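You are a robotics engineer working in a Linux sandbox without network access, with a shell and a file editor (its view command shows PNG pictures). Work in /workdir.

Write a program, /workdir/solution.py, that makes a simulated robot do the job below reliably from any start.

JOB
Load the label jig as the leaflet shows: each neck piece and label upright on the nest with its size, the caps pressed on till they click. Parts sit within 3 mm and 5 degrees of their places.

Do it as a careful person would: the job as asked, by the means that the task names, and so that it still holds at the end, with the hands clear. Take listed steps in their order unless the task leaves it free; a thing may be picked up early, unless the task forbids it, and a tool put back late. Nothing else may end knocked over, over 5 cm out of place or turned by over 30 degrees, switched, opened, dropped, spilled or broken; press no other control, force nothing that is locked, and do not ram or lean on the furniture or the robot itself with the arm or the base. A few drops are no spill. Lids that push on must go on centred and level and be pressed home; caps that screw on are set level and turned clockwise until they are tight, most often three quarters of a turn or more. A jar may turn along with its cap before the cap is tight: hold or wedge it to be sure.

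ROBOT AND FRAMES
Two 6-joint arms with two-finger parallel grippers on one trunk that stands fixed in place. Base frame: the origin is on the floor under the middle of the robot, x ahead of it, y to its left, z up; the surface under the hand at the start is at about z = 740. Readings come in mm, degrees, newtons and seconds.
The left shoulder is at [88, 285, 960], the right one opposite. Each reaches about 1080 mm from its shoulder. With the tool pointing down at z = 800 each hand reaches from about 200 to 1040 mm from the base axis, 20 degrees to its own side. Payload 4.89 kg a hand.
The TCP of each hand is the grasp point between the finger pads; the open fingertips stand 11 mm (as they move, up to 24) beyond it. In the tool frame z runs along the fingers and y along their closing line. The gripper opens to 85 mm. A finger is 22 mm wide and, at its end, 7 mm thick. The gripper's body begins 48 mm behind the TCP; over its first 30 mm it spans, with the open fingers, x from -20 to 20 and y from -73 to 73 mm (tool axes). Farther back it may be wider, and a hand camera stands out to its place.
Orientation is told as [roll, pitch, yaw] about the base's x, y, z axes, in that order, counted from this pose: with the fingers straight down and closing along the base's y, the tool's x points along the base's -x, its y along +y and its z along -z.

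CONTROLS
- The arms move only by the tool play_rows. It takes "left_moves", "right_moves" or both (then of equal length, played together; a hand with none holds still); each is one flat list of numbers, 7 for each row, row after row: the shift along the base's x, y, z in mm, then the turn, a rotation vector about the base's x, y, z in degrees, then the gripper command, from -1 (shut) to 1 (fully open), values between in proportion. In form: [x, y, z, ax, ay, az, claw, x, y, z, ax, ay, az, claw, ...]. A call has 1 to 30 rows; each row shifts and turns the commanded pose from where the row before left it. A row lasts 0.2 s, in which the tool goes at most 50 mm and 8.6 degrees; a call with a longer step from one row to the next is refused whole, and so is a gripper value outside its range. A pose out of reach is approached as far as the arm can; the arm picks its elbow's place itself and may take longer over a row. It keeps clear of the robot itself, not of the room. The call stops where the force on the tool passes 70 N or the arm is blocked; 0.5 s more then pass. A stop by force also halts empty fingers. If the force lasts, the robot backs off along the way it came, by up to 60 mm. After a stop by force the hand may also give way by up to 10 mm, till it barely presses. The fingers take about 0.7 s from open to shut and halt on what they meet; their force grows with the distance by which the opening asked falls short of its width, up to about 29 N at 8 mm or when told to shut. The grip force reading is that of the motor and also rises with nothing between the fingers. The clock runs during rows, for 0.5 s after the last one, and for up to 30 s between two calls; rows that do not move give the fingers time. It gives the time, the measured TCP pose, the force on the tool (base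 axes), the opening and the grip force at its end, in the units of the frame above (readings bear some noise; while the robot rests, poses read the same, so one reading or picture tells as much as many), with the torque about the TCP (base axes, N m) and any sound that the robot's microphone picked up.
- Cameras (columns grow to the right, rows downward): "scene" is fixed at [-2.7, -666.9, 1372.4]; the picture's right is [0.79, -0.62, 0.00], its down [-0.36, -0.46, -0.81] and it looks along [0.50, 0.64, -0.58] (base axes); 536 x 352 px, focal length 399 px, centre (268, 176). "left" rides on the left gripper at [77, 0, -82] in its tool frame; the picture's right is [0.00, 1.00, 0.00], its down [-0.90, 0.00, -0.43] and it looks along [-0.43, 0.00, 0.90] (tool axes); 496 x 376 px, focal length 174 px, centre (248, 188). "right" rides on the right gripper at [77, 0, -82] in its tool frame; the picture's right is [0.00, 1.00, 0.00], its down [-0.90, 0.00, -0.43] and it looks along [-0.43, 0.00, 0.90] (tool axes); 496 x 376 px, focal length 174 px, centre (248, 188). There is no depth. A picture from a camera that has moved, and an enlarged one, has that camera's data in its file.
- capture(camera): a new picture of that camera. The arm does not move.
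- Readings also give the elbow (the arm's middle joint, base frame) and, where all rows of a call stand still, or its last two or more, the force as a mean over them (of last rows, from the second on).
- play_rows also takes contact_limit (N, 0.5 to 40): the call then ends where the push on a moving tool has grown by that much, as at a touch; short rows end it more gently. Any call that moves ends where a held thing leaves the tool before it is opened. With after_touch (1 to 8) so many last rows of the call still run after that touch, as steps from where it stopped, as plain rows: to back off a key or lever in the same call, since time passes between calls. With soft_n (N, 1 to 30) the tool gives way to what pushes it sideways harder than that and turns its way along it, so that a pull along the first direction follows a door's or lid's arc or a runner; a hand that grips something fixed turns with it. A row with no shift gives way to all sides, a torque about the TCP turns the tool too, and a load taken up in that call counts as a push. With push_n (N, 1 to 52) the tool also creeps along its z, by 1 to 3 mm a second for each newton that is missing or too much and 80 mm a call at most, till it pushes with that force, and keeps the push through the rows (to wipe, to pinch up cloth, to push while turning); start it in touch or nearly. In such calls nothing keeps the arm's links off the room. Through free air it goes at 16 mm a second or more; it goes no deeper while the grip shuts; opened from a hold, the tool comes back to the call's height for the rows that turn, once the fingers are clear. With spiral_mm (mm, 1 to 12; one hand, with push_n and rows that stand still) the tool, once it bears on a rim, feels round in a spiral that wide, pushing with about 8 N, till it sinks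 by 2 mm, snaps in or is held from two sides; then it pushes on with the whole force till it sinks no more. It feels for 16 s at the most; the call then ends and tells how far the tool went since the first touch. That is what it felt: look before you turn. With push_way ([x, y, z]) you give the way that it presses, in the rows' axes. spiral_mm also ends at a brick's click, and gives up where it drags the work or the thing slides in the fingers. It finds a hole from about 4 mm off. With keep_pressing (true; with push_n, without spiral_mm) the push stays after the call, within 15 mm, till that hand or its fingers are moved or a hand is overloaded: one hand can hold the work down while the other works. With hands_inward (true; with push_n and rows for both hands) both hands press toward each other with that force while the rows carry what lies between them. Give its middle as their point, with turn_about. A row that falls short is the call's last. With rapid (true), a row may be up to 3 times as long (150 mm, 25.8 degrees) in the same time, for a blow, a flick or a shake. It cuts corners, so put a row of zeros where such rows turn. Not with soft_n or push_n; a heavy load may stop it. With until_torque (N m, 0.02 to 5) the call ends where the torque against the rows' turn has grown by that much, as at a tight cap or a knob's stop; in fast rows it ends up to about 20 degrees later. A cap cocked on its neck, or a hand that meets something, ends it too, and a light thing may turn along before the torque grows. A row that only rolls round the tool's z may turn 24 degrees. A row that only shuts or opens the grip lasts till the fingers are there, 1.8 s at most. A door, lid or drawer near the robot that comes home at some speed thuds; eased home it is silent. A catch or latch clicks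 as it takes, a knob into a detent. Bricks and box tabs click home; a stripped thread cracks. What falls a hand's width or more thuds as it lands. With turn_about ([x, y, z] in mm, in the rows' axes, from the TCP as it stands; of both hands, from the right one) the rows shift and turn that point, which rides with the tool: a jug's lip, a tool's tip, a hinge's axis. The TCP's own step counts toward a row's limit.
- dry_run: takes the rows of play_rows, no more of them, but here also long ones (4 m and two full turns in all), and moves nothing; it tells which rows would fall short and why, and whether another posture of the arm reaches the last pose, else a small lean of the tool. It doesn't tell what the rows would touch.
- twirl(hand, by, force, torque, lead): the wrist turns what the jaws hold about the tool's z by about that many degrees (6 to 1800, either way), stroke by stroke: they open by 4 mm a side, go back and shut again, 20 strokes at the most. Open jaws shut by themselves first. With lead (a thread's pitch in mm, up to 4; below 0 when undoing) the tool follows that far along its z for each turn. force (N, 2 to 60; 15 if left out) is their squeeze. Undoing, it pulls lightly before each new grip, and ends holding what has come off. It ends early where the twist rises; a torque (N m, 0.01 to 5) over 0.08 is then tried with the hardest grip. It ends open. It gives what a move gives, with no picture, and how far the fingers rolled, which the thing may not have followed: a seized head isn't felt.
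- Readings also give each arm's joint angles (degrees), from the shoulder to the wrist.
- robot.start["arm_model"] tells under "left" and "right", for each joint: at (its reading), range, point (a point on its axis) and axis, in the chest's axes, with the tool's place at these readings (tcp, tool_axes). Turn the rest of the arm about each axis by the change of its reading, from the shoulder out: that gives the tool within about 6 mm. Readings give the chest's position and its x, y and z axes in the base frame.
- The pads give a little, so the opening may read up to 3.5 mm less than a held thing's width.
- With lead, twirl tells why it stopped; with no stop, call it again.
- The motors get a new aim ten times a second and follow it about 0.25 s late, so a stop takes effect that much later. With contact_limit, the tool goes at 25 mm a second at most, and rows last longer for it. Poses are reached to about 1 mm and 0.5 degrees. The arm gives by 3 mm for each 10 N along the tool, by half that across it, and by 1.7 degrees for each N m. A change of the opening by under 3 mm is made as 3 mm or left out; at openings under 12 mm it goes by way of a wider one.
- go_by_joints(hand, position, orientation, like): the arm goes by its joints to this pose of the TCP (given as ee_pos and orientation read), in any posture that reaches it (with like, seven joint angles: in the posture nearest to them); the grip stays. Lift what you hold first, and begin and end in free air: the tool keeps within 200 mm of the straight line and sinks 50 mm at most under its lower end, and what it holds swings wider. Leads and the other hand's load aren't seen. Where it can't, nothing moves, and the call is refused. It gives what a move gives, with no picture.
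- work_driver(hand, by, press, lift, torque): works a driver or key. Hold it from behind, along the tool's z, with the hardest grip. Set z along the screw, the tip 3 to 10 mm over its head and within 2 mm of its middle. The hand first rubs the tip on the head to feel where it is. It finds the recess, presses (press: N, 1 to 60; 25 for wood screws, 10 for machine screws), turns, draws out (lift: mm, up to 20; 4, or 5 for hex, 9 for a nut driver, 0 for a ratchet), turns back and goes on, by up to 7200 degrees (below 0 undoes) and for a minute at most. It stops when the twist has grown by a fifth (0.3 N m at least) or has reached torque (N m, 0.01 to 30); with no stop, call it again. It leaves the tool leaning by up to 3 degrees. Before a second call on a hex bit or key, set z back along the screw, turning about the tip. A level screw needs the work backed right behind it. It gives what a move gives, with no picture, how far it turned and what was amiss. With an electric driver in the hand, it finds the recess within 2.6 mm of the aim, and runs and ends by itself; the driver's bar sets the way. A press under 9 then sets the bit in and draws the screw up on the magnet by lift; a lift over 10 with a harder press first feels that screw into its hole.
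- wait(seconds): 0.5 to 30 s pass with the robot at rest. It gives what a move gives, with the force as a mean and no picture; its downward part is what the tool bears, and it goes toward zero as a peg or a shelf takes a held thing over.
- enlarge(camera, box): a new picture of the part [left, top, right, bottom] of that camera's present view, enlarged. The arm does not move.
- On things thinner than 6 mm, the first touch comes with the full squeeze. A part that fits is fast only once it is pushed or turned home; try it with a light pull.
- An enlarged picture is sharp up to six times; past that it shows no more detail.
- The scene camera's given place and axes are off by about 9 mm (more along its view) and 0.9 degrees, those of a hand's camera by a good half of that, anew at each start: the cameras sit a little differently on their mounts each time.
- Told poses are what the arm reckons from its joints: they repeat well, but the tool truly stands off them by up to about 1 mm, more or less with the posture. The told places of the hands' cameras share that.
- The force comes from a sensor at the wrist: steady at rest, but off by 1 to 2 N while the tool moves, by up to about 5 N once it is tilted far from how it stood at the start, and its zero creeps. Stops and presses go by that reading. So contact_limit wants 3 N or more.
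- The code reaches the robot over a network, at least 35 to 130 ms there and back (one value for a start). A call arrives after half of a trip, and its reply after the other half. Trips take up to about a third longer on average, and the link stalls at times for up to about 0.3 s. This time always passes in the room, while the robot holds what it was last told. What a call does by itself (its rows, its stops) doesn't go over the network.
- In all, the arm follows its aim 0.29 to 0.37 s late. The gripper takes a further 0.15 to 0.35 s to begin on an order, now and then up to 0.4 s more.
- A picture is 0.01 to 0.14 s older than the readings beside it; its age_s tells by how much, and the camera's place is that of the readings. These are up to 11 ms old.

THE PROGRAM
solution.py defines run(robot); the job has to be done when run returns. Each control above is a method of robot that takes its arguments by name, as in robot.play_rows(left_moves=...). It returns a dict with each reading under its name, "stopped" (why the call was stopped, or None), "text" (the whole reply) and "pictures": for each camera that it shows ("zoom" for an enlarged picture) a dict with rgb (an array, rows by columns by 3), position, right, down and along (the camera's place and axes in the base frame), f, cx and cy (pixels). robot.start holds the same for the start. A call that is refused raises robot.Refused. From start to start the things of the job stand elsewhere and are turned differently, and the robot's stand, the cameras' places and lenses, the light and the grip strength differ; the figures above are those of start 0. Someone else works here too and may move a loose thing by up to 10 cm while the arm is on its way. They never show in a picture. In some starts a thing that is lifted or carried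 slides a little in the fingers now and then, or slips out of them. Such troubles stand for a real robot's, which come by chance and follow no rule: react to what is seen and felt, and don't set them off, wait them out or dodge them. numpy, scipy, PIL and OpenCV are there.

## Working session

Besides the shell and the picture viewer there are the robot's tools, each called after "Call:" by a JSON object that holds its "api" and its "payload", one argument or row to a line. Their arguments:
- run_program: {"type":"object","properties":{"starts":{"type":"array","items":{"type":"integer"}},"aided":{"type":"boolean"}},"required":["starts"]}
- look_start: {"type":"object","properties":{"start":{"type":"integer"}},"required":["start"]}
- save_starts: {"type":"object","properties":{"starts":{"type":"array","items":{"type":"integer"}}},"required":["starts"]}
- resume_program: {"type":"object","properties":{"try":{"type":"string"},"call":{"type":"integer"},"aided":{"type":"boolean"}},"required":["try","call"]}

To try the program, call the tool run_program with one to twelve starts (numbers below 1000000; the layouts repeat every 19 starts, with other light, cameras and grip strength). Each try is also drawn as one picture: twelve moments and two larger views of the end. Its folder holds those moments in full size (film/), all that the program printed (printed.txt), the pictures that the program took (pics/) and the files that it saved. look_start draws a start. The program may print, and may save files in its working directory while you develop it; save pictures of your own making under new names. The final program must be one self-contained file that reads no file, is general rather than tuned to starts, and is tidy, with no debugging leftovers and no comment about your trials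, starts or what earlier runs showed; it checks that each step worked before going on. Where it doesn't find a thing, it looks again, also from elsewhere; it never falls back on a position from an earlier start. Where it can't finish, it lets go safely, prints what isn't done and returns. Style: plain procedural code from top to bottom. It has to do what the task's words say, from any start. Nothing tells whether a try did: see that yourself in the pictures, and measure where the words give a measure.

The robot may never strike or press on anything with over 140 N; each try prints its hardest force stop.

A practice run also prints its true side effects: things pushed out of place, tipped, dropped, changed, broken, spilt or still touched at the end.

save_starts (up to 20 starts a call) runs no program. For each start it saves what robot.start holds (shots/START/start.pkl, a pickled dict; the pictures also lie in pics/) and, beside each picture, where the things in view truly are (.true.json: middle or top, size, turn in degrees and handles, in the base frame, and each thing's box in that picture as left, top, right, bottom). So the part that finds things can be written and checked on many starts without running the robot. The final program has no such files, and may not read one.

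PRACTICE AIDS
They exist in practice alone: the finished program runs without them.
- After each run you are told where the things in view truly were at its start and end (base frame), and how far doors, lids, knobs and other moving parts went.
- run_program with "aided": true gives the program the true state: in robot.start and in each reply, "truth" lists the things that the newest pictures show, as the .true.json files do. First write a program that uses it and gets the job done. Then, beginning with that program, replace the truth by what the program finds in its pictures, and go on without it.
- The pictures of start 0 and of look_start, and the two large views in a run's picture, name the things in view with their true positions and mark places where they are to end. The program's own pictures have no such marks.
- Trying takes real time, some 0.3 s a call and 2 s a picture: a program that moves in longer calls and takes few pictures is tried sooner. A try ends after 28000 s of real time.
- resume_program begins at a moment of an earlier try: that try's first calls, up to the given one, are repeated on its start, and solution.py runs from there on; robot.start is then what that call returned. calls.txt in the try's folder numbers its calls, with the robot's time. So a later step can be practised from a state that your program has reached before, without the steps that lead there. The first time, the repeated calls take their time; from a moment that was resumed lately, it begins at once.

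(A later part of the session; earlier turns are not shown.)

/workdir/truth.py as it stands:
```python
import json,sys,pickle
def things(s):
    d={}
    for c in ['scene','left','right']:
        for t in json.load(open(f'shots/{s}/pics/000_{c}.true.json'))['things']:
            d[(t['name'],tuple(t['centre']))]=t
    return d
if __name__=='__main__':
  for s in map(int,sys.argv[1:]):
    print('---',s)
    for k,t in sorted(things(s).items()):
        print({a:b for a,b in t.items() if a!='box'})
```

View /workdir/m1.png

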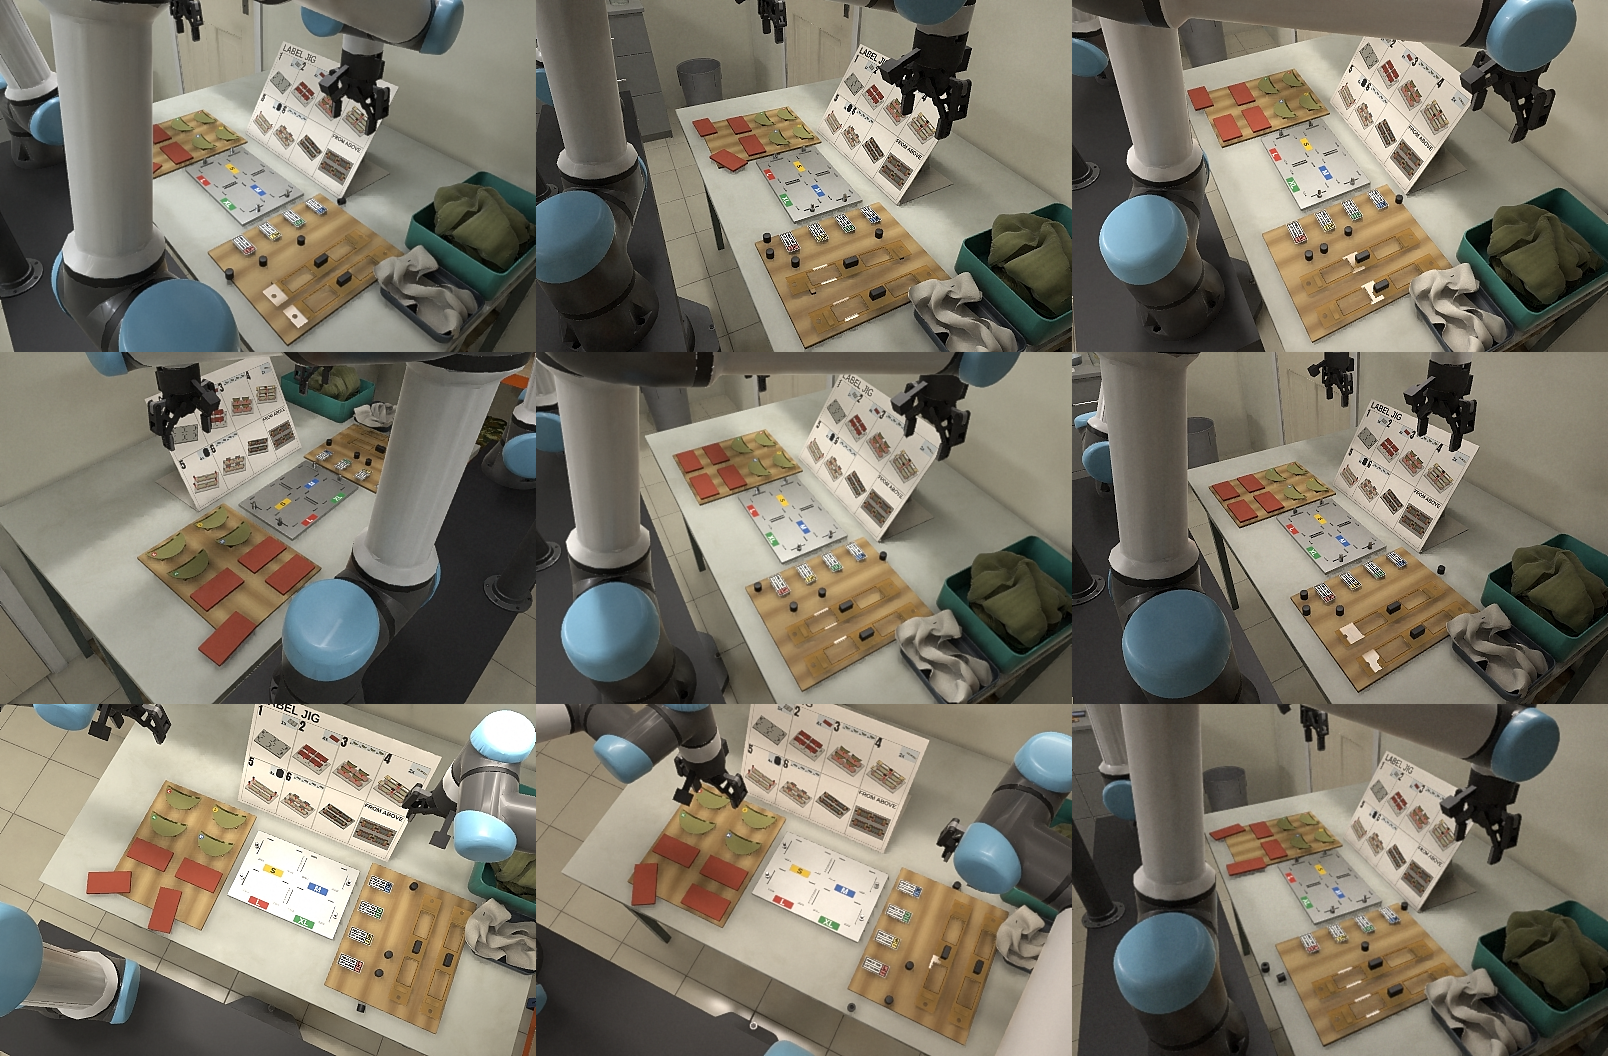

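View /workdir/m2.png

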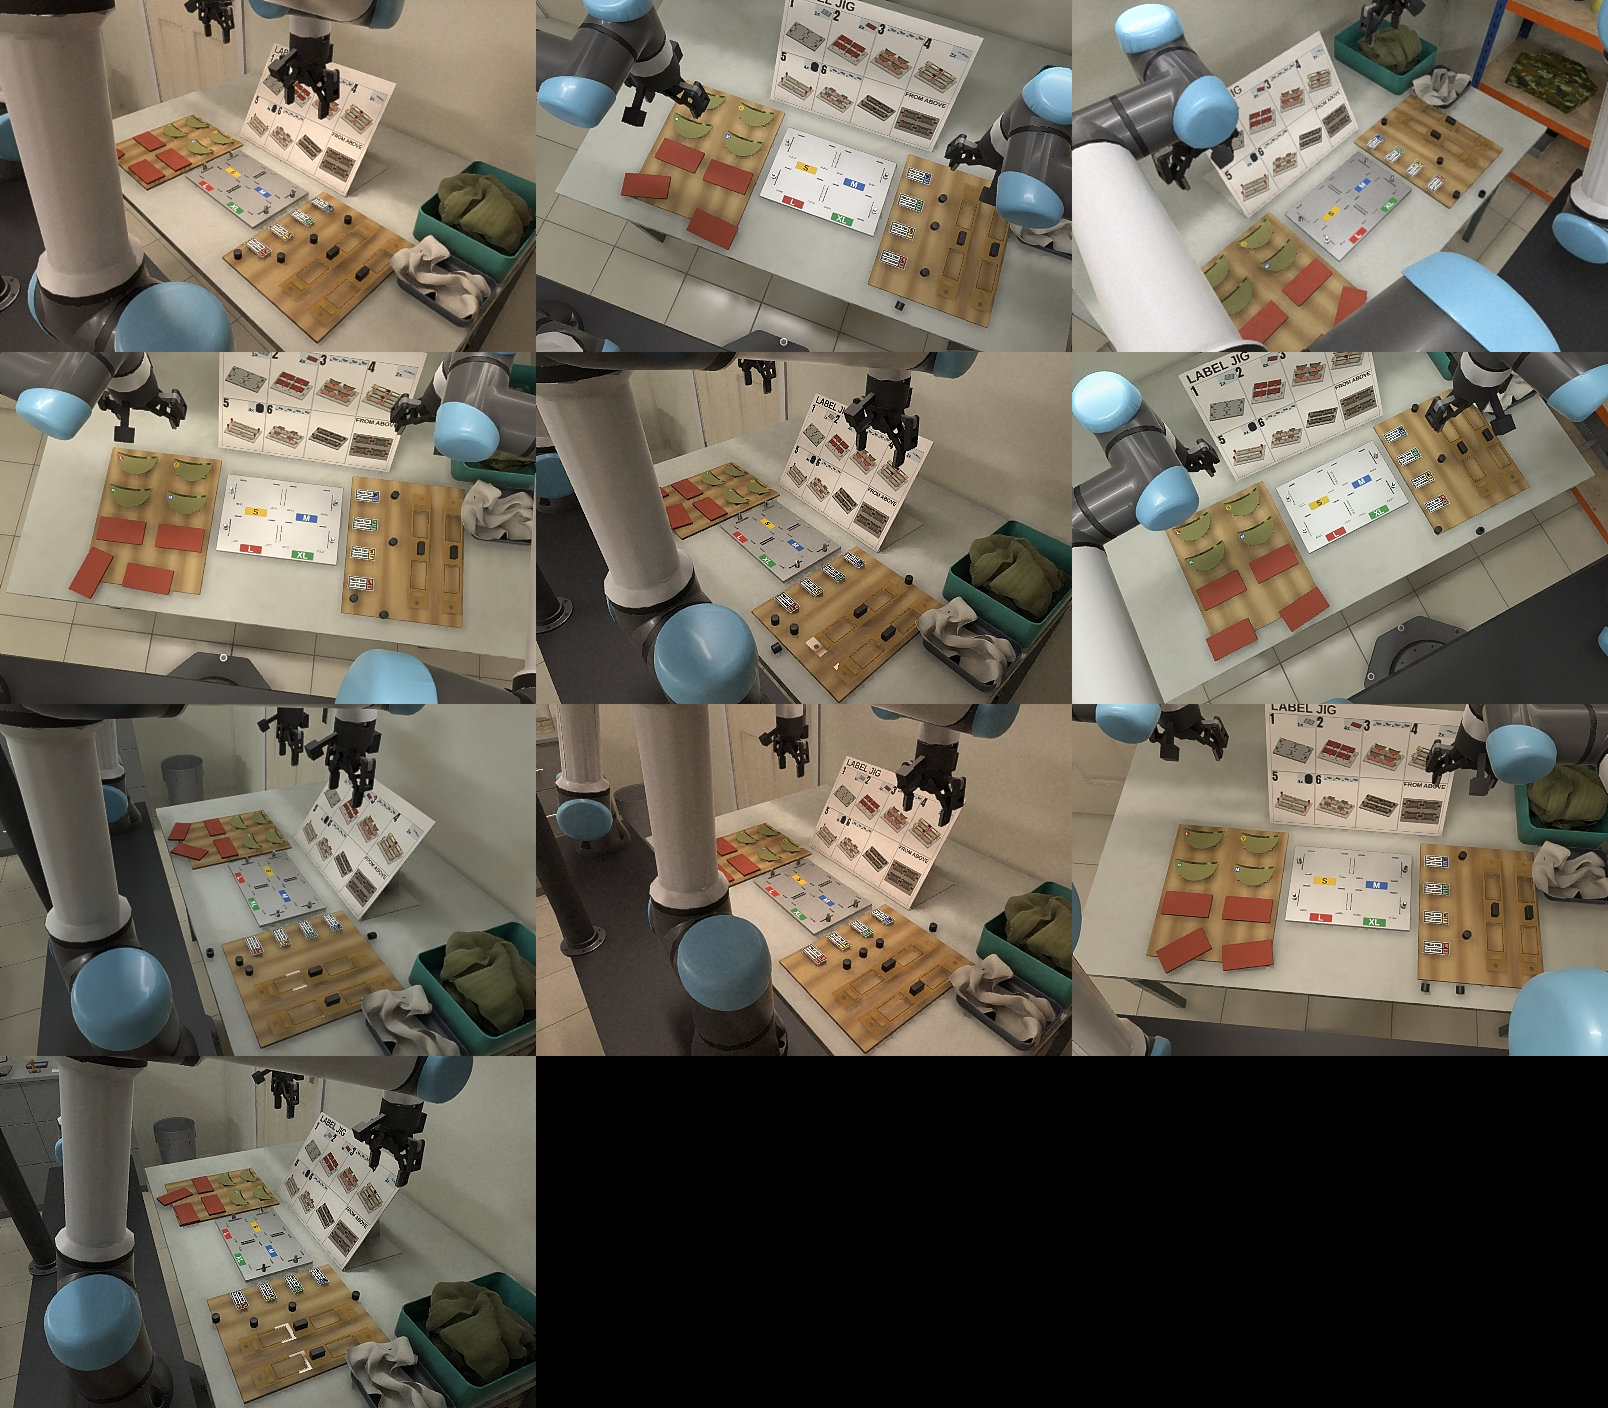

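```bash
cd /workdir; python3 - <<'E'
from truth import things
import pickle
for s in range(19):
    d=things(s)
    p=[t for t in d.values() if 'plate' in t['name']][0]
    st=pickle.load(open(f'shots/{s}/start.pkl','rb'))
    print('---',s,p['centre'],p['yaw'],st['left_ee_pos'],st['left_orientation'],st['right_ee_pos'],st['right_orientation'],st['chest position'],st['chest axes'][0])
    for nm in ['silicone','window','cap']:
        print('   ',nm,[ (round(t['centre'][0]-p['centre'][0]),round(t['centre'][1]-p['centre'][1]),round(t['centre'][2]),round(t['yaw']),t['tilt']) for k,t in sorted(d.items()) if nm in t['name']])
    print('   ',[ (t['name'][:7],round(t['centre'][0]-p['centre'][0]),round(t['centre'][1]-p['centre'][1]),round(t['yaw'])) for k,t in sorted(d.items()) if 'neck' in t['name']])
E
cat > solution.py <<'E'
import numpy as np
from PIL import Image
def run(robot):
    for i,b in enumerate([[235,0,440,160],[240,0,340,70],[330,10,440,100],[235,55,335,130],[320,70,420,160],[225,125,365,240],[120,75,260,230],[320,150,480,335]]):
        r=robot.enlarge(camera='scene',box=b)
        print(r['pictures']['zoom']['rgb'].shape, r['text'])
E
```

```text
--- 0 [445.0, 50.0, 757.0] -90.0 [498.2, 374.8, 1047.1] [0.0, 0.0, 0.0] [573.4, -183.4, 986.0] [0.1, -0.1, 0.1] [-0.0, 0.2, 960.2] [1.0, 0.0004, 0.0]
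    silicone [(-186, 226, 752, 116, 0), (-163, 364, 752, -90, 0), (-77, 226, 752, -90, 0), (-77, 364, 752, -90, 0)]
    window [(-38, -339, 765, -178, 0), (-35, -400, 765, 0, 0)]
    cap [(148, -218, 749, 46, 96)]
    [('extra l', 10, -197, -90), ('extra l', 7, 363, -90), ('large n', -130, -197, -90), ('large n', 90, 363, -90), ('medium ', 80, -197, -90), ('medium ', 7, 227, -90), ('small n', -60, -197, -90), ('small n', 90, 227, -90)]
--- 1 [545.0, -150.0, 757.0] -90.0 [555.5, 75.7, 1074.5] [0.0, 0.0, 0.0] [626.1, -456.8, 1062.5] [0.0, 0.0, 0.0] [-0.0, 0.0, 959.8] [1.0, 0.0004, 0.0]
    silicone [(-184, 399, 752, -87, 0), (-165, 177, 752, 114, 0), (-77, 226, 752, -90, 0), (-77, 364, 752, -90, 0)]
    window [(-43, -314, 765, 177, 0), (-35, -400, 765, 0, 0)]
    cap [(62, -261, 756, -18, 0)]
    [('extra l', 10, -197, -90), ('extra l', 7, 363, -90), ('large n', -130, -197, -90), ('large n', 90, 363, -90), ('medium ', 80, -197, -90), ('medium ', 7, 227, -90), ('small n', -60, -197, -90), ('small n', 90, 227, -90)]
--- 2 [445.0, -150.0, 757.0] -90.0 [551.4, 97.8, 1012.0] [0.0, 0.0, 0.0] [625.3, -508.8, 1079.1] [0.1, 0.0, 0.2] [0.1, -0.0, 960.0] [1.0, 0.0004, 0.0]
    silicone [(-197, 399, 752, -90, 0), (-163, 226, 752, -90, 0), (-77, 226, 752, -90, 0), (-77, 364, 752, -90, 0)]
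    window [(-35, -400, 765, 0, 0), (-35, -325, 765, 0, 0)]
    cap [(125, -222, 756, 49, 0)]
    [('extra l', 10, -197, -90), ('extra l', 7, 363, -90), ('large n', -130, -197, -90), ('large n', 90, 363, -90), ('medium ', 80, -197, -90), ('medium ', 7, 227, -90), ('small n', -60, -197, -90), ('small n', 90, 227, -90)]
--- 3 [445.0, 0.0, 757.0] -90.0 [527.5, 271.1, 1017.7] [0.0, 0.0, 0.0] [538.9, -152.1, 978.5] [0.0, 0.2, 0.0] [0.0, -0.0, 960.2] [1.0, 0.0, 0.0]
    silicone [(-180, 428, 752, -85, 0), (-163, 226, 752, -90, 0), (-77, 226, 752, -90, 0), (-77, 364, 752, -90, 0)]
    window [(-47, -322, 765, 0, 0), (-46, -397, 765, 0, 0)]
    cap [(-51, -253, 756, 48, 0), (99, -259, 756, -166, 0)]
    [('extra l', -2, -193, -90), ('extra l', 7, 363, -90), ('large n', 90, 363, -90), ('medium ', 68, -193, -90), ('medium ', 7, 227, -90), ('small n', -72, -194, -90), ('small n', 90, 227, -90)]
--- 4 [495.0, -100.0, 757.0] -90.0 [534.8, 167.4, 1006.4] [0.0, 0.0, 0.0] [667.7, -339.6, 1061.7] [0.0, 0.0, 0.0] [0.2, 0.0, 959.9] [1.0, 0.0, 0.0]
    silicone [(-163, 226, 752, -90, 0), (-163, 364, 752, -90, 0), (-77, 226, 752, -90, 0), (-77, 364, 752, -90, 0)]
    window [(-35, -400, 765, 0, 0), (-35, -325, 765, 0, 0)]
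    cap [(128, -243, 756, -10, 0)]
    [('extra l', 10, -197, -90), ('extra l', 7, 363, -90), ('large n', -130, -197, -90), ('large n', 90, 363, -90), ('medium ', 80, -197, -90), ('medium ', 7, 227, -90), ('small n', -60, -197, -90), ('small n', 90, 227, -90)]
--- 5 [495.0, -50.0, 757.0] -90.0 [720.6, 259.0, 989.9] [0.0, 0.0, 0.0] [637.2, -260.6, 1068.0] [0.0, 0.0, 0.0] [-0.1, -0.2, 959.8] [1.0, 0.0, 0.0]
    silicone [(-168, 361, 752, -89, 0), (-166, 224, 752, -89, 0), (-82, 363, 752, -89, 0), (-80, 225, 752, -89, 0)]
    window [(-35, -400, 765, 0, 0), (-35, -325, 765, 0, 0)]
    cap [(152, -282, 748, 40, 0)]
    [('extra l', 10, -197, -90), ('extra l', 2, 364, -89), ('large n', -130, -197, -90), ('large n', 84, 366, -89), ('medium ', 80, -197, -90), ('medium ', 4, 228, -89), ('small n', -60, -197, -90), ('small n', 87, 230, -89)]
--- 6 [495.0, 50.0, 757.0] -90.0 [566.0, 421.3, 1076.2] [0.0, 0.0, -0.1] [632.0, -174.8, 1021.5] [0.1, 0.0, 0.1] [0.2, -0.0, 960.1] [1.0, 0.0004, 0.0]
    silicone [(-190, 262, 752, -169, 0), (-184, 423, 752, -65, 0), (-77, 226, 752, -90, 0), (-77, 364, 752, -90, 0)]
    window [(-35, -400, 765, 0, 0), (-35, -325, 765, 0, 0)]
    cap [(107, -273, 756, 106, 0)]
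    [('extra l', 10, -197, -90), ('extra l', 7, 363, -90), ('large n', -130, -197, -90), ('large n', 90, 363, -90), ('medium ', 80, -197, -90), ('medium ', 7, 227, -90), ('small n', -60, -197, -90), ('small n', 90, 227, -90)]
--- 7 [545.0, -100.0, 757.0] -90.0 [541.8, 142.3, 978.4] [0.0, 0.1, 0.0] [569.1, -372.1, 1059.0] [0.0, 0.1, 0.0] [0.0, -0.1, 960.1] [1.0, 0.0004, 0.0]
    silicone [(-187, 384, 752, 30, 0), (-163, 226, 752, -90, 0), (-77, 226, 752, -90, 0), (-77, 364, 752, -90, 0)]
    window [(-35, -400, 765, 0, 0), (-35, -325, 765, 0, 0)]
    cap [(140, -297, 748, -8, 0)]
    [('extra l', 10, -197, -90), ('extra l', 7, 363, -90), ('large n', -130, -197, -90), ('large n', 90, 363, -90), ('medium ', 80, -197, -90), ('medium ', 7, 227, -90), ('small n', -60, -197, -90), ('small n', 90, 227, -90)]
--- 8 [445.0, -50.0, 757.0] -90.0 [527.5, 189.3, 1053.0] [0.0, -0.1, -0.1] [616.5, -378.0, 993.5] [0.0, 0.0, 0.0] [-0.1, 0.0, 959.9] [1.0, 0.0, 0.0]
    silicone [(-181, 403, 752, 12, 0), (-178, 172, 752, 177, 0), (-77, 226, 752, -90, 0), (-77, 364, 752, -90, 0)]
    window [(-35, -400, 765, 0, 0), (-35, -325, 765, 0, 0)]
    cap [(129, -188, 756, -100, 0)]
    [('extra l', 10, -197, -90), ('extra l', 7, 363, -90), ('large n', -130, -197, -90), ('large n', 90, 363, -90), ('medium ', 80, -197, -90), ('medium ', 7, 227, -90), ('small n', -60, -197, -90), ('small n', 90, 227, -90)]
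--- 9 [495.0, 0.0, 757.0] -90.0 [696.1, 354.9, 1014.3] [-0.1, 0.0, 0.0] [537.1, -159.7, 1017.2] [0.0, 0.0, 0.0] [-0.1, -0.1, 960.2] [1.0, 0.0, 0.0]
    silicone [(-201, 388, 752, -83, 13), (-163, 226, 752, -90, 0), (-77, 226, 752, -90, 0), (-77, 364, 752, -90, 0)]
    window [(-35, -400, 765, 0, 0), (-35, -325, 765, 0, 0)]
    cap [(80, -276, 756, 100, 0)]
    [('extra l', 10, -197, -90), ('extra l', 7, 363, -90), ('large n', -130, -197, -90), ('large n', 90, 363, -90), ('medium ', 80, -197, -90), ('medium ', 7, 227, -90), ('small n', -60, -197, -90), ('small n', 90, 227, -90)]
--- 10 [595.0, 0.0, 757.0] -90.0 [527.1, 286.9, 1060.3] [0.0, 0.1, 0.1] [610.8, -266.5, 1012.6] [0.0, 0.1, 0.0] [0.0, -0.1, 960.0] [1.0, 0.0, 0.0]
    silicone [(-205, 210, 751, 85, 13), (-164, 397, 752, 105, 0), (-77, 226, 752, -90, 0), (-67, 356, 752, 88, 0)]
    window [(-35, -400, 765, 0, 0), (-35, -325, 765, 0, 0)]
    cap [(45, -264, 756, -90, 0)]
    [('extra l', 10, -197, -90), ('extra l', 7, 363, -90), ('large n', -130, -197, -90), ('large n', 90, 363, -90), ('medium ', 80, -197, -90), ('medium ', 7, 227, -90), ('small n', -60, -197, -90), ('small n', 90, 227, -90)]
--- 11 [545.0, -100.0, 757.0] -90.0 [637.7, 180.7, 1074.7] [0.0, 0.0, -0.1] [674.9, -351.8, 1062.1] [0.0, 0.0, 0.0] [-0.0, 0.1, 959.8] [1.0, 0.0, 0.0]
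    silicone [(-194, 212, 752, 120, 0), (-77, 226, 752, -90, 0), (-77, 364, 752, -90, 0)]
    window [(-35, -400, 765, 0, 0), (-35, -325, 765, 0, 0)]
    cap [(-191, -200, 756, 30, 0), (110, -273, 756, 28, 0)]
    [('extra l', 10, -197, -90), ('extra l', 7, 363, -90), ('large n', -130, -197, -90), ('large n', 90, 363, -90), ('medium ', 80, -197, -90), ('medium ', 7, 227, -90), ('small n', -60, -197, -90), ('small n', 90, 227, -90)]
--- 12 [545.0, -150.0, 757.0] -90.0 [609.1, 105.1, 1052.7] [0.0, 0.0, 0.0] [651.6, -392.0, 1048.6] [0.0, 0.0, -0.1] [-0.1, 0.2, 959.9] [1.0, 0.0, 0.0]
    silicone [(-182, 411, 752, 163, 0), (-180, 281, 752, -93, 0), (-77, 226, 752, -90, 0), (-77, 364, 752, -90, 0)]
    window [(-35, -400, 765, 0, 0), (-35, -325, 765, 0, 0)]
    cap [(90, -262, 756, -96, 0)]
    [('extra l', 10, -197, -90), ('extra l', 7, 363, -90), ('large n', -130, -197, -90), ('large n', 90, 363, -90), ('medium ', 80, -197, -90), ('medium ', 7, 227, -90), ('small n', -60, -197, -90), ('small n', 90, 227, -90)]
--- 13 [445.0, -50.0, 757.0] -90.0 [596.8, 224.6, 1045.2] [0.0, 0.0, 0.0] [532.5, -275.7, 1053.0] [0.0, -0.1, -0.1] [-0.1, 0.0, 960.0] [1.0, 0.0, 0.0]
    silicone [(-188, 396, 752, -179, 0), (-164, 254, 752, 79, 0), (-77, 226, 752, -90, 0), (-77, 364, 752, -90, 0)]
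    window [(-35, -400, 765, 0, 0), (-35, -325, 765, 0, 0)]
    cap [(126, -329, 756, 111, 0)]
    [('extra l', 10, -197, -90), ('extra l', 7, 363, -90), ('large n', -130, -197, -90), ('large n', 90, 363, -90), ('medium ', 80, -197, -90), ('medium ', 7, 227, -90), ('small n', -60, -197, -90), ('small n', 90, 227, -90)]
--- 14 [595.0, 50.0, 757.0] -90.0 [663.8, 332.8, 1046.9] [0.0, 0.0, 0.0] [536.4, -161.4, 1075.2] [0.0, -0.1, -0.2] [0.2, 0.1, 960.1] [1.0, 0.0, 0.0]
    silicone [(-208, 209, 750, -84, 11), (-192, 389, 752, 89, 0), (-77, 226, 752, -90, 0), (-77, 364, 752, -90, 0)]
    window [(-35, -400, 765, 0, 0), (-35, -325, 765, 0, 0)]
    cap [(121, -279, 756, -111, 0)]
    [('extra l', 10, -197, -90), ('extra l', 7, 363, -90), ('large n', -130, -197, -90), ('large n', 90, 363, -90), ('medium ', 80, -197, -90), ('medium ', 7, 227, -90), ('small n', -60, -197, -90), ('small n', 90, 227, -90)]
--- 15 [445.0, 0.0, 757.0] -90.0 [593.1, 259.0, 1007.9] [0.0, 0.0, 0.0] [542.8, -140.3, 1078.3] [0.0, -0.1, 0.0] [-0.1, -0.2, 960.0] [1.0, 0.0, 0.0]
    silicone [(-196, 378, 752, 65, 0), (-190, 244, 752, 135, 0), (-77, 226, 752, -90, 0), (-77, 364, 752, -90, 0)]
    window [(-35, -400, 765, 0, 0), (-35, -325, 765, 0, 0)]
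    cap [(151, -268, 749, 93, 96)]
    [('extra l', 10, -197, -90), ('extra l', 7, 363, -90), ('large n', -130, -197, -90), ('large n', 90, 363, -90), ('medium ', 80, -197, -90), ('medium ', 7, 227, -90), ('small n', -60, -197, -90), ('small n', 90, 227, -90)]
--- 16 [445.0, -100.0, 757.0] -90.0 [575.8, 160.7, 987.2] [0.0, 0.0, 0.0] [580.6, -321.0, 1021.9] [0.0, 0.0, 0.0] [0.1, 0.1, 960.0] [1.0, 0.0004, 0.0]
    silicone [(-163, 226, 752, -90, 0), (-77, 226, 752, -90, 0), (-77, 364, 752, -90, 0)]
    window [(-42, -397, 765, 0, 0), (-41, -322, 765, 0, 0)]
    cap [(-50, -257, 756, 180, 0), (146, -292, 748, -122, 0)]
    [('extra l', 4, -194, -90), ('extra l', 7, 363, -90), ('large n', -136, -194, -90), ('large n', 90, 363, -90), ('medium ', 74, -194, -90), ('medium ', 7, 227, -90), ('small n', -66, -194, -90), ('small n', 90, 227, -90)]
--- 17 [495.0, -50.0, 757.0] -90.0 [648.5, 276.9, 1001.3] [0.0, 0.0, 0.0] [590.6, -239.2, 1049.7] [0.0, 0.0, 0.0] [0.0, 0.1, 960.0] [1.0, 0.0, 0.0]
    silicone [(-182, 348, 752, -54, 0), (-181, 209, 752, -78, 0), (-77, 226, 752, -90, 0), (-77, 364, 752, -90, 0)]
    window [(-35, -400, 765, 0, 0), (-35, -325, 765, 0, 0)]
    cap [(100, -258, 756, -139, 0)]
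    [('extra l', 10, -197, -90), ('extra l', 7, 363, -90), ('large n', -130, -197, -90), ('large n', 90, 363, -90), ('medium ', 80, -197, -90), ('medium ', 7, 227, -90), ('small n', -60, -197, -90), ('small n', 90, 227, -90)]
--- 18 [445.0, -50.0, 757.0] -90.0 [615.3, 183.6, 1026.0] [0.0, 0.0, 0.1] [648.5, -270.1, 1033.6] [0.0, 0.0, 0.0] [-0.2, -0.1, 960.0] [1.0, 0.0, 0.0]
    silicone [(-182, 323, 752, 19, 0), (-168, 208, 752, -87, 0), (-77, 226, 752, -90, 0), (-77, 364, 752, -90, 0)]
    window [(-35, -400, 765, 0, 0), (-35, -325, 765, 0, 0)]
    cap [(128, -290, 756, -64, 0)]
    [('extra l', 10, -197, -90), ('extra l', 7, 363, -90), ('large n', -130, -197, -90), ('large n', 90, 363, -90), ('medium ', 80, -197, -90), ('medium ', 7, 227, -90), ('small n', -60, -197, -90), ('small n', 90, 227, -90)]
```

Call:
{"api": "run_program", "payload": {
  "starts": [10]
}}

```text
start 10: the program ran to its end; ended at 1 s after 8 calls; force stops 0; side effects: none; picture: runs/002_start10/film.png
truly, at the start (base frame, mm): label jig plate middle [595.0, 0.0, 757.0], turned -90.0 degrees; silicone pad middle [528.0, 356.0, 752.0], turned 88.0 degrees; small neck piece middle [685.0, 227.0, 756.0], turned -90.0 degrees; small neck label middle [535.0, -197.0, 755.0], turned -90.0 degrees; silicone pad middle [518.0, 226.0, 752.0], turned -90.0 degrees; medium neck piece middle [602.0, 227.0, 756.0], turned -90.0 degrees; medium neck label middle [675.0, -197.0, 755.0], turned -90.0 degrees; silicone pad middle [431.0, 397.0, 752.0], turned 105.0 degrees; large neck piece middle [685.0, 363.0, 756.0], turned -90.0 degrees; large neck label middle [465.0, -197.0, 755.0], turned -90.0 degrees; silicone pad middle [390.0, 210.0, 751.0], turned 85.0 degrees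; extra large neck piece middle [602.0, 363.0, 756.0], turned -90.0 degrees; extra large neck label middle [605.0, -197.0, 755.0], turned -90.0 degrees; window guide middle [560.0, -325.0, 765.0], turned 0.0 degrees; window guide middle [560.0, -400.0, 765.0], turned 0.0 degrees; clamp cap middle [640.0, -264.0, 756.0], turned -90.0 degrees
truly, at the end (base frame, mm): label jig plate middle [595.0, 0.0, 757.0], turned -90.0 degrees; silicone pad middle [528.0, 356.0, 752.0], turned 88.0 degrees; small neck piece middle [685.0, 227.0, 756.0], turned -90.0 degrees; small neck label middle [535.0, -197.0, 755.0], turned -90.0 degrees; silicone pad middle [518.0, 226.0, 752.0], turned -90.0 degrees; medium neck piece middle [602.0, 227.0, 756.0], turned -90.0 degrees; medium neck label middle [675.0, -197.0, 755.0], turned -90.0 degrees; silicone pad middle [431.0, 397.0, 752.0], turned 105.0 degrees; large neck piece middle [685.0, 363.0, 756.0], turned -90.0 degrees; large neck label middle [465.0, -197.0, 755.0], turned -90.0 degrees; silicone pad middle [390.0, 210.0, 751.0], turned 85.0 degrees; extra large neck piece middle [602.0, 363.0, 756.0], turned -90.0 degrees; extra large neck label middle [605.0, -197.0, 755.0], turned -90.0 degrees; window guide middle [560.0, -325.0, 765.0], turned 0.0 degrees; window guide middle [560.0, -400.0, 765.0], turned 0.0 degrees; clamp cap middle [640.0, -264.0, 756.0], turned -90.0 degrees
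(352, 536, 3) 2.20 times; it has an f, cx and cy of its own
(352, 536, 3) 5.03 times; it has an f, cx and cy of its own
(352, 536, 3) 3.91 times; it has an f, cx and cy of its own
(352, 536, 3) 4.69 times; it has an f, cx and cy of its own
(352, 536, 3) 3.91 times; it has an f, cx and cy of its own
(352, 536, 3) 3.06 times; it has an f, cx and cy of its own
(352, 536, 3) 2.27 times; it has an f, cx and cy of its own
(352, 536, 3) 1.90 times; it has an f, cx and cy of its own
```

```bash
cd /workdir; ls -R runs/002_start10; cat runs/002_start10/calls.txt; python3 -c "
from PIL import Image
import glob
fs=sorted(glob.glob('runs/002_start10/pics/*zoom*.png'))
print(fs)
im=Image.new('RGB',(536*3,352*3))
for i,f in enumerate(fs):
    im.paste(Image.open(f),(536*(i%3),352*(i//3)))
im.save('m1.png')"
```

```text
runs/002_start10:
calls.txt
film
film.png
pics
printed.txt
solution.py

runs/002_start10/film:
00_0s.png
01_0s.png
02_0s.png
03_0s.png
04_0s.png
05_0s.png
06_1s.png
07_1s.png
08_1s.png
09_1s.png
10_1s.png
11_1s.png

runs/002_start10/pics:
000_left.json
000_left.png
000_right.json
000_right.png
000_scene.json
000_scene.png
001_zoom.json
001_zoom.png
002_zoom.json
002_zoom.png
003_zoom.json
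003_zoom.png
004_zoom.json
004_zoom.png
005_zoom.json
005_zoom.png
006_zoom.json
006_zoom.png
007_zoom.json
007_zoom.png
008_zoom.json
008_zoom.png
1 0.1 s enlarge
2 0.1 s enlarge
3 0.2 s enlarge
4 0.3 s enlarge
5 0.3 s enlarge
6 0.4 s enlarge
7 0.5 s enlarge
8 0.6 s enlarge
['runs/002_start10/pics/001_zoom.png', 'runs/002_start10/pics/002_zoom.png', 'runs/002_start10/pics/003_zoom.png', 'runs/002_start10/pics/004_zoom.png', 'runs/002_start10/pics/005_zoom.png', 'runs/002_start10/pics/006_zoom.png', 'runs/002_start10/pics/007_zoom.png', 'runs/002_start10/pics/008_zoom.png']
```

View /workdir/m1.png

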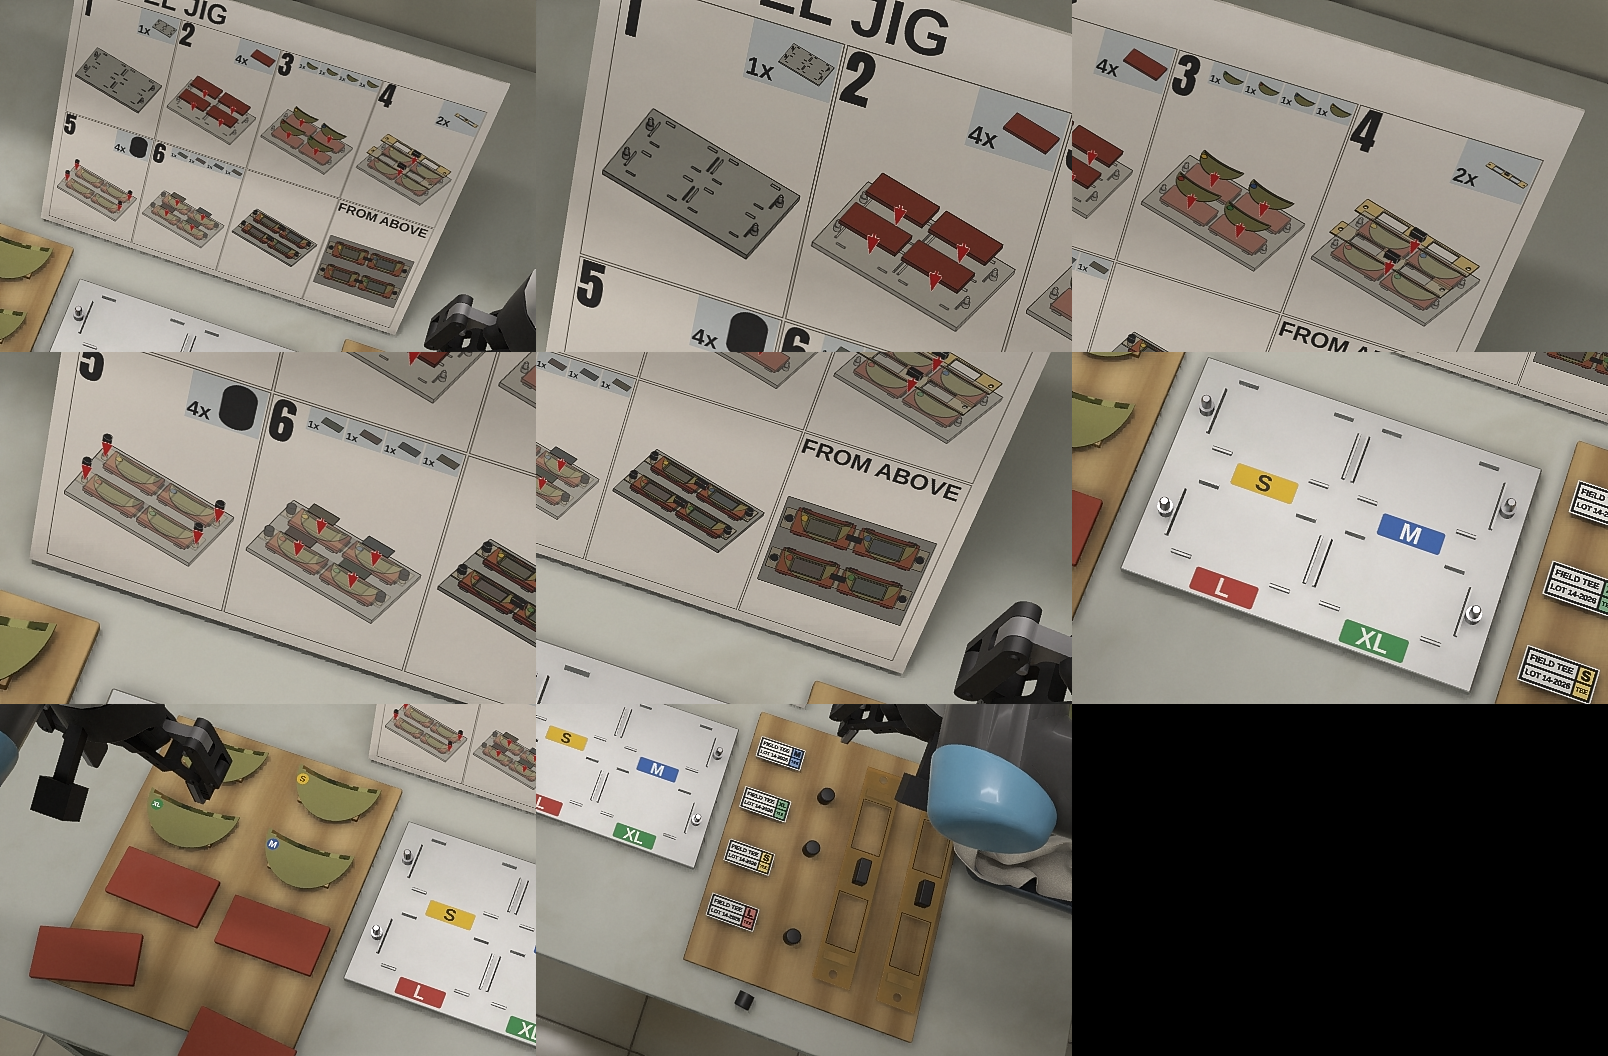

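View /workdir/runs/002_start10/film.png

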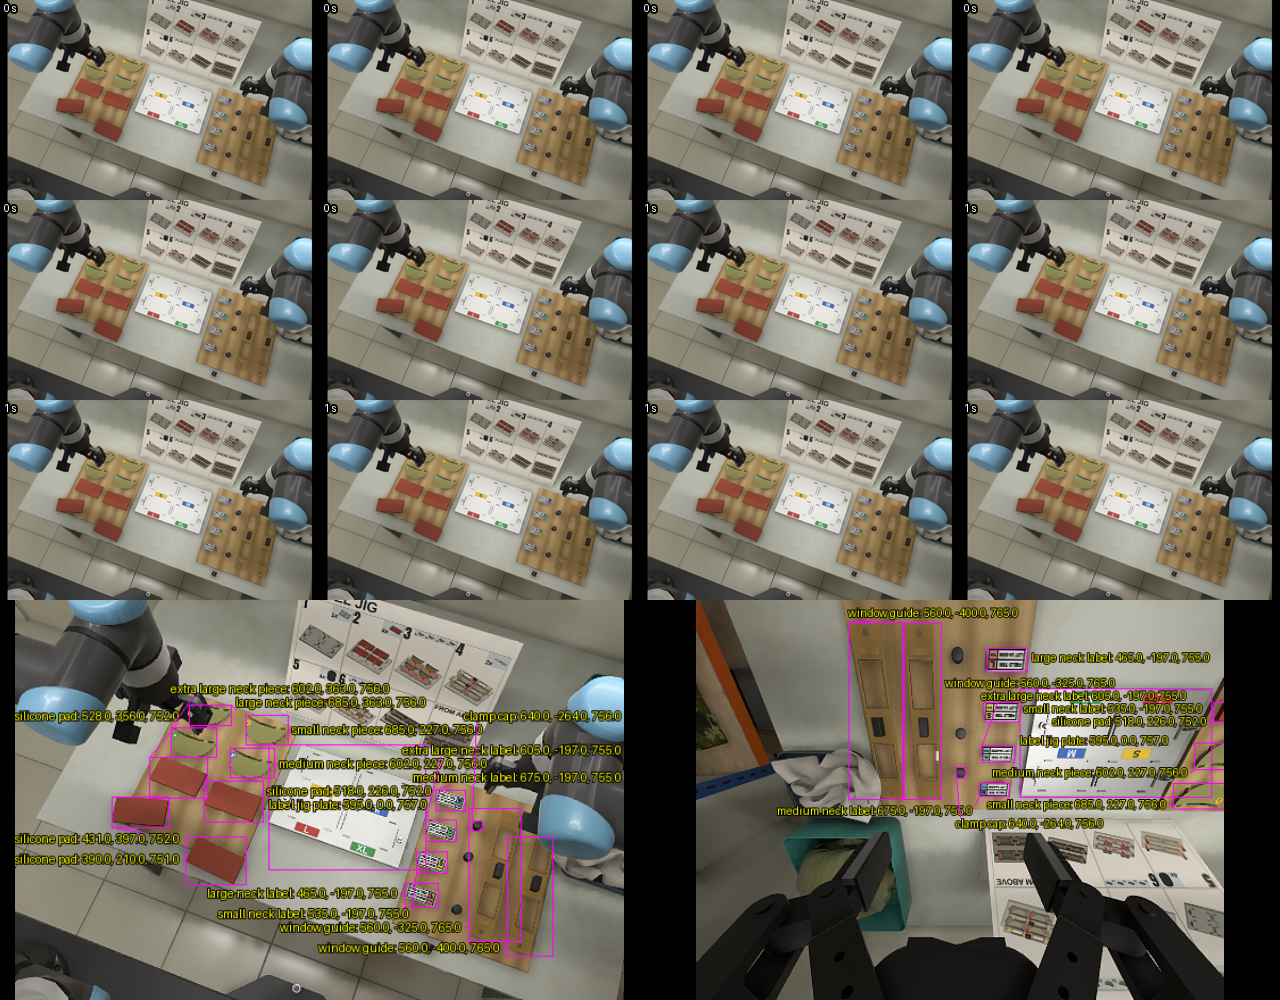

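```bash
mkdir -p /workdir/dev; cd /workdir; cat > dev/lib0.py <<'E'
import numpy as np, cv2, time, pickle
from scipy.spatial.transform import Rotation as Rot
R0=np.diag([-1.,1.,-1.])
S={}
def rot_of(o): return Rot.from_euler('xyz',o,degrees=True)
def init(robot):
    S['robot']=robot; S['last']=robot.start; S['n']=0
    for h in ('left','right'):
        S[h]=dict(p=np.array(robot.start[h+'_ee_pos'],float),r=rot_of(robot.start[h+'_orientation']),g=min(1,robot.start[h+'_finger_gap']/42.5-1))
def brief(r,h):
    return ' '.join(f"{k}={r.get(h+'_'+k)}" for k in ['ee_pos','orientation','wrist_force','wrist_torque','finger_gap','gripper_force'])+f" t={r['t']} stop={r['stopped']}"
def move(h,p=None,o=None,gap=None,step=40,rest=0,**kw):
    s=S[h]
    p=s['p'] if p is None else np.array(p,float)
    r=s['r'] if o is None else (o if isinstance(o,Rot) else rot_of(o))
    g=s['g'] if gap is None else float(np.clip(gap/42.5-1,-1,1))
    d=p-s['p']; w=(r*s['r'].inv()).as_rotvec(degrees=True)
    n=int(max(1,np.ceil(np.linalg.norm(d)/step),np.ceil(np.linalg.norm(w)/8)))
    rows=[[*(d/n),*(w/n),g]]*n+[[0,0,0,0,0,0,g]]*rest
    for i in range(0,len(rows),30):
        rep=S['robot'].play_rows(**{h+'_moves':[float(v) for row in rows[i:i+30] for v in row]},**kw)
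        if rep['stopped']: break
    s['g']=g
    if rep['stopped'] or 'push_n' in kw:
        s['p']=np.array(rep[h+'_ee_pos'],float); s['r']=rot_of(rep[h+'_orientation'])
    else: s['p']=p; s['r']=r
    S['last']=rep
    return rep
def keep(name,pic):
    pickle.dump({k:pic[k] for k in pic},open(name+'.pkl','wb'))
    cv2.imwrite(name+'.png',np.asarray(pic['rgb'])[:,:,::-1])
def proj(pic,P):
    d=np.asarray(P,float)-pic['position']
    z=d@np.array(pic['along'])
    return np.stack([pic['cx']+pic['f']*(d@np.array(pic['right']))/z,pic['cy']+pic['f']*(d@np.array(pic['down']))/z],-1)
def cap(h): return S['robot'].capture(camera=h)['pictures'][h]
def zoom(h,pic,P,k):
    H,W=pic['rgb'].shape[:2]
    u,v=proj(pic,P); w,hh=W/k/2,H/k/2
    u=np.clip(u,w,W-w); v=np.clip(v,hh,H-hh)
    return S['robot'].enlarge(camera=h,box=[float(u-w),float(v-hh),float(u+w),float(v+hh)])['pictures']['zoom']
E
cat > dev/e1.py <<'E'
def run(robot):
    init(robot)
    t=time.time()
    r=move('left',[560,60,900],[0,-25,0],rest=2)
    print(r['text'],list(r['pictures']),time.time()-t)
    t=time.time()
    pic=cap('left'); keep('a_leaf',pic); print(time.time()-t,{k:v for k,v in pic.items() if k!='rgb'})
    move('left',[640,0,960],[0,-25,0],rest=2)
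    pic=cap('left'); keep('a_leaf2',pic)
    i=0
    for v in (90,160):
      for u in (130,190,250,310,370):
        t=time.time()
        z=robot.enlarge(camera='left',box=[u-50,v-38,u+50,v+38])['pictures']['zoom']; keep(f'z{i:02d}',z); i+=1
    print(time.time()-t,{k:v for k,v in z.items() if k!='rgb'})
E
cat dev/lib0.py dev/e1.py > solution.py
cat > mont.py <<'E'
import sys
from PIL import Image, ImageDraw
out=sys.argv[1]; n=int(sys.argv[2]); fs=sys.argv[3:]
ims=[Image.open(f).convert('RGB') for f in fs]
w=max(i.width for i in ims);h=max(i.height for i in ims)
im=Image.new('RGB',(w*n,h*((len(ims)+n-1)//n)))
for i,x in enumerate(ims):
    im.paste(x,(w*(i%n),h*(i//n)))
    ImageDraw.Draw(im).text((w*(i%n)+3,h*(i//n)+2),fs[i].split('/')[-1][:-4],fill=(0,255,255))
im.save(out)
E
```

```text
(no output)
```

Call:
{"api": "run_program", "payload": {
  "starts": [10]
}}

```text
start 10: the program ran to its end; ended at 5 s after 14 calls; force stops 0; side effects: none; picture: runs/003_start10/film.png
truly, at the start (base frame, mm): label jig plate middle [595.0, 0.0, 757.0], turned -90.0 degrees; silicone pad middle [528.0, 356.0, 752.0], turned 88.0 degrees; small neck piece middle [685.0, 227.0, 756.0], turned -90.0 degrees; small neck label middle [535.0, -197.0, 755.0], turned -90.0 degrees; silicone pad middle [518.0, 226.0, 752.0], turned -90.0 degrees; medium neck piece middle [602.0, 227.0, 756.0], turned -90.0 degrees; medium neck label middle [675.0, -197.0, 755.0], turned -90.0 degrees; silicone pad middle [431.0, 397.0, 752.0], turned 105.0 degrees; large neck piece middle [685.0, 363.0, 756.0], turned -90.0 degrees; large neck label middle [465.0, -197.0, 755.0], turned -90.0 degrees; silicone pad middle [390.0, 210.0, 751.0], turned 85.0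 degrees; extra large neck piece middle [602.0, 363.0, 756.0], turned -90.0 degrees; extra large neck label middle [605.0, -197.0, 755.0], turned -90.0 degrees; window guide middle [560.0, -325.0, 765.0], turned 0.0 degrees; window guide middle [560.0, -400.0, 765.0], turned 0.0 degrees; clamp cap middle [640.0, -264.0, 756.0], turned -90.0 degrees
truly, at the end (base frame, mm): label jig plate middle [595.0, 0.0, 757.0], turned -90.0 degrees; silicone pad middle [528.0, 356.0, 752.0], turned 88.0 degrees; small neck piece middle [685.0, 227.0, 756.0], turned -90.0 degrees; small neck label middle [535.0, -197.0, 755.0], turned -90.0 degrees; silicone pad middle [518.0, 226.0, 752.0], turned -90.0 degrees; medium neck piece middle [602.0, 227.0, 756.0], turned -90.0 degrees; medium neck label middle [675.0, -197.0, 755.0], turned -90.0 degrees; silicone pad middle [431.0, 397.0, 752.0], turned 105.0 degrees; large neck piece middle [685.0, 363.0, 756.0], turned -90.0 degrees; large neck label middle [465.0, -197.0, 755.0], turned -90.0 degrees; silicone pad middle [390.0, 210.0, 751.0], turned 85.0 degrees; extra large neck piece middle [602.0, 363.0, 756.0], turned -90.0 degrees; extra large neck label middle [605.0, -197.0, 755.0], turned -90.0 degrees; window guide middle [560.0, -325.0, 765.0], turned 0.0 degrees; window guide middle [560.0, -400.0, 765.0], turned 0.0 degrees; clamp cap middle [640.0, -264.0, 756.0], turned -90.0 degrees
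t: 2.5
left_ee_pos: [560.2, 59.9, 900.1]
left_orientation: [0.1, -24.9, -0.1]
left_wrist_force: [-2.0, -0.6, -0.4]
left_mean force: [-1.73, -1.1, -0.39]
left_wrist_torque: [0.09, -0.25, 0.03]
left_finger_gap: 85.3
left_gripper_force: 0.0
left_joint angles: [27.7, 20.6, 0.0, 114.3, 157.2, 101.4, 25.4]
left_elbow: [188.9, 343.9, 1358.0]
right_ee_pos: [610.8, -266.9, 1012.6]
right_orientation: [0.0, 0.1, 0.0]
right_wrist_force: [0.2, 0.2, 0.2]
right_mean force: [0.09, 0.14, 0.14]
right_wrist_torque: [-0.03, 0.02, 0.0]
right_finger_gap: 85.3
right_gripper_force: 0.1
right_joint angles: [2.0, 11.3, 0.0, 96.8, 108.1, 90.0, 2.0]
right_elbow: [143.0, -410.0, 1377.0]
left joints allow a turn about the tool's z of: [200.0, -150.0]
chest position: [0.0, -0.2, 960.0]
chest axes: [[1.0, 0.0, 0.0], [0.0, 1.0, 0.0], [0.0, 0.0, 1.0]] [] 1.3909008502960205
0.5332827568054199 {'position': array([456. ,  59.9, 941.1]), 'right': array([-0.    ,  1.    ,  0.0021]), 'down': array([ 0.6374, -0.0016,  0.7705]), 'along': array([ 0.7705,  0.0014, -0.6374]), 'f': 174.0, 'cx': 248.0, 'cy': 188.0, 'age_s': 0.022}
0.26220059394836426 {'position': array([ 5.3580e+02, -1.0000e-01,  1.0018e+03]), 'right': array([-4.0e-04,  1.0e+00,  1.7e-03]), 'down': array([ 0.6374, -0.0011,  0.7705]), 'along': array([ 0.7705,  0.0014, -0.6374]), 'f': 860.9, 'cx': -355.6, 'cy': 326.5, 'age_s': 0.026}
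```

```bash
cd /workdir; ls runs/003_start10 ; ls; python3 mont.py m1.png 3 runs/003_start10/a_*.png runs/003_start10/z*.png
```

```text
a_leaf.pkl
a_leaf.png
a_leaf2.pkl
a_leaf2.png
calls.txt
film
film.png
pics
printed.txt
solution.py
z00.pkl
z00.png
z01.pkl
z01.png
z02.pkl
z02.png
z03.pkl
z03.png
z04.pkl
z04.png
z05.pkl
z05.png
z06.pkl
z06.png
z07.pkl
z07.png
z08.pkl
z08.png
z09.pkl
z09.png
dev
m1.png
m2.png
mont.py
pics
runs
shots
solution.py
start0
truth.py
```

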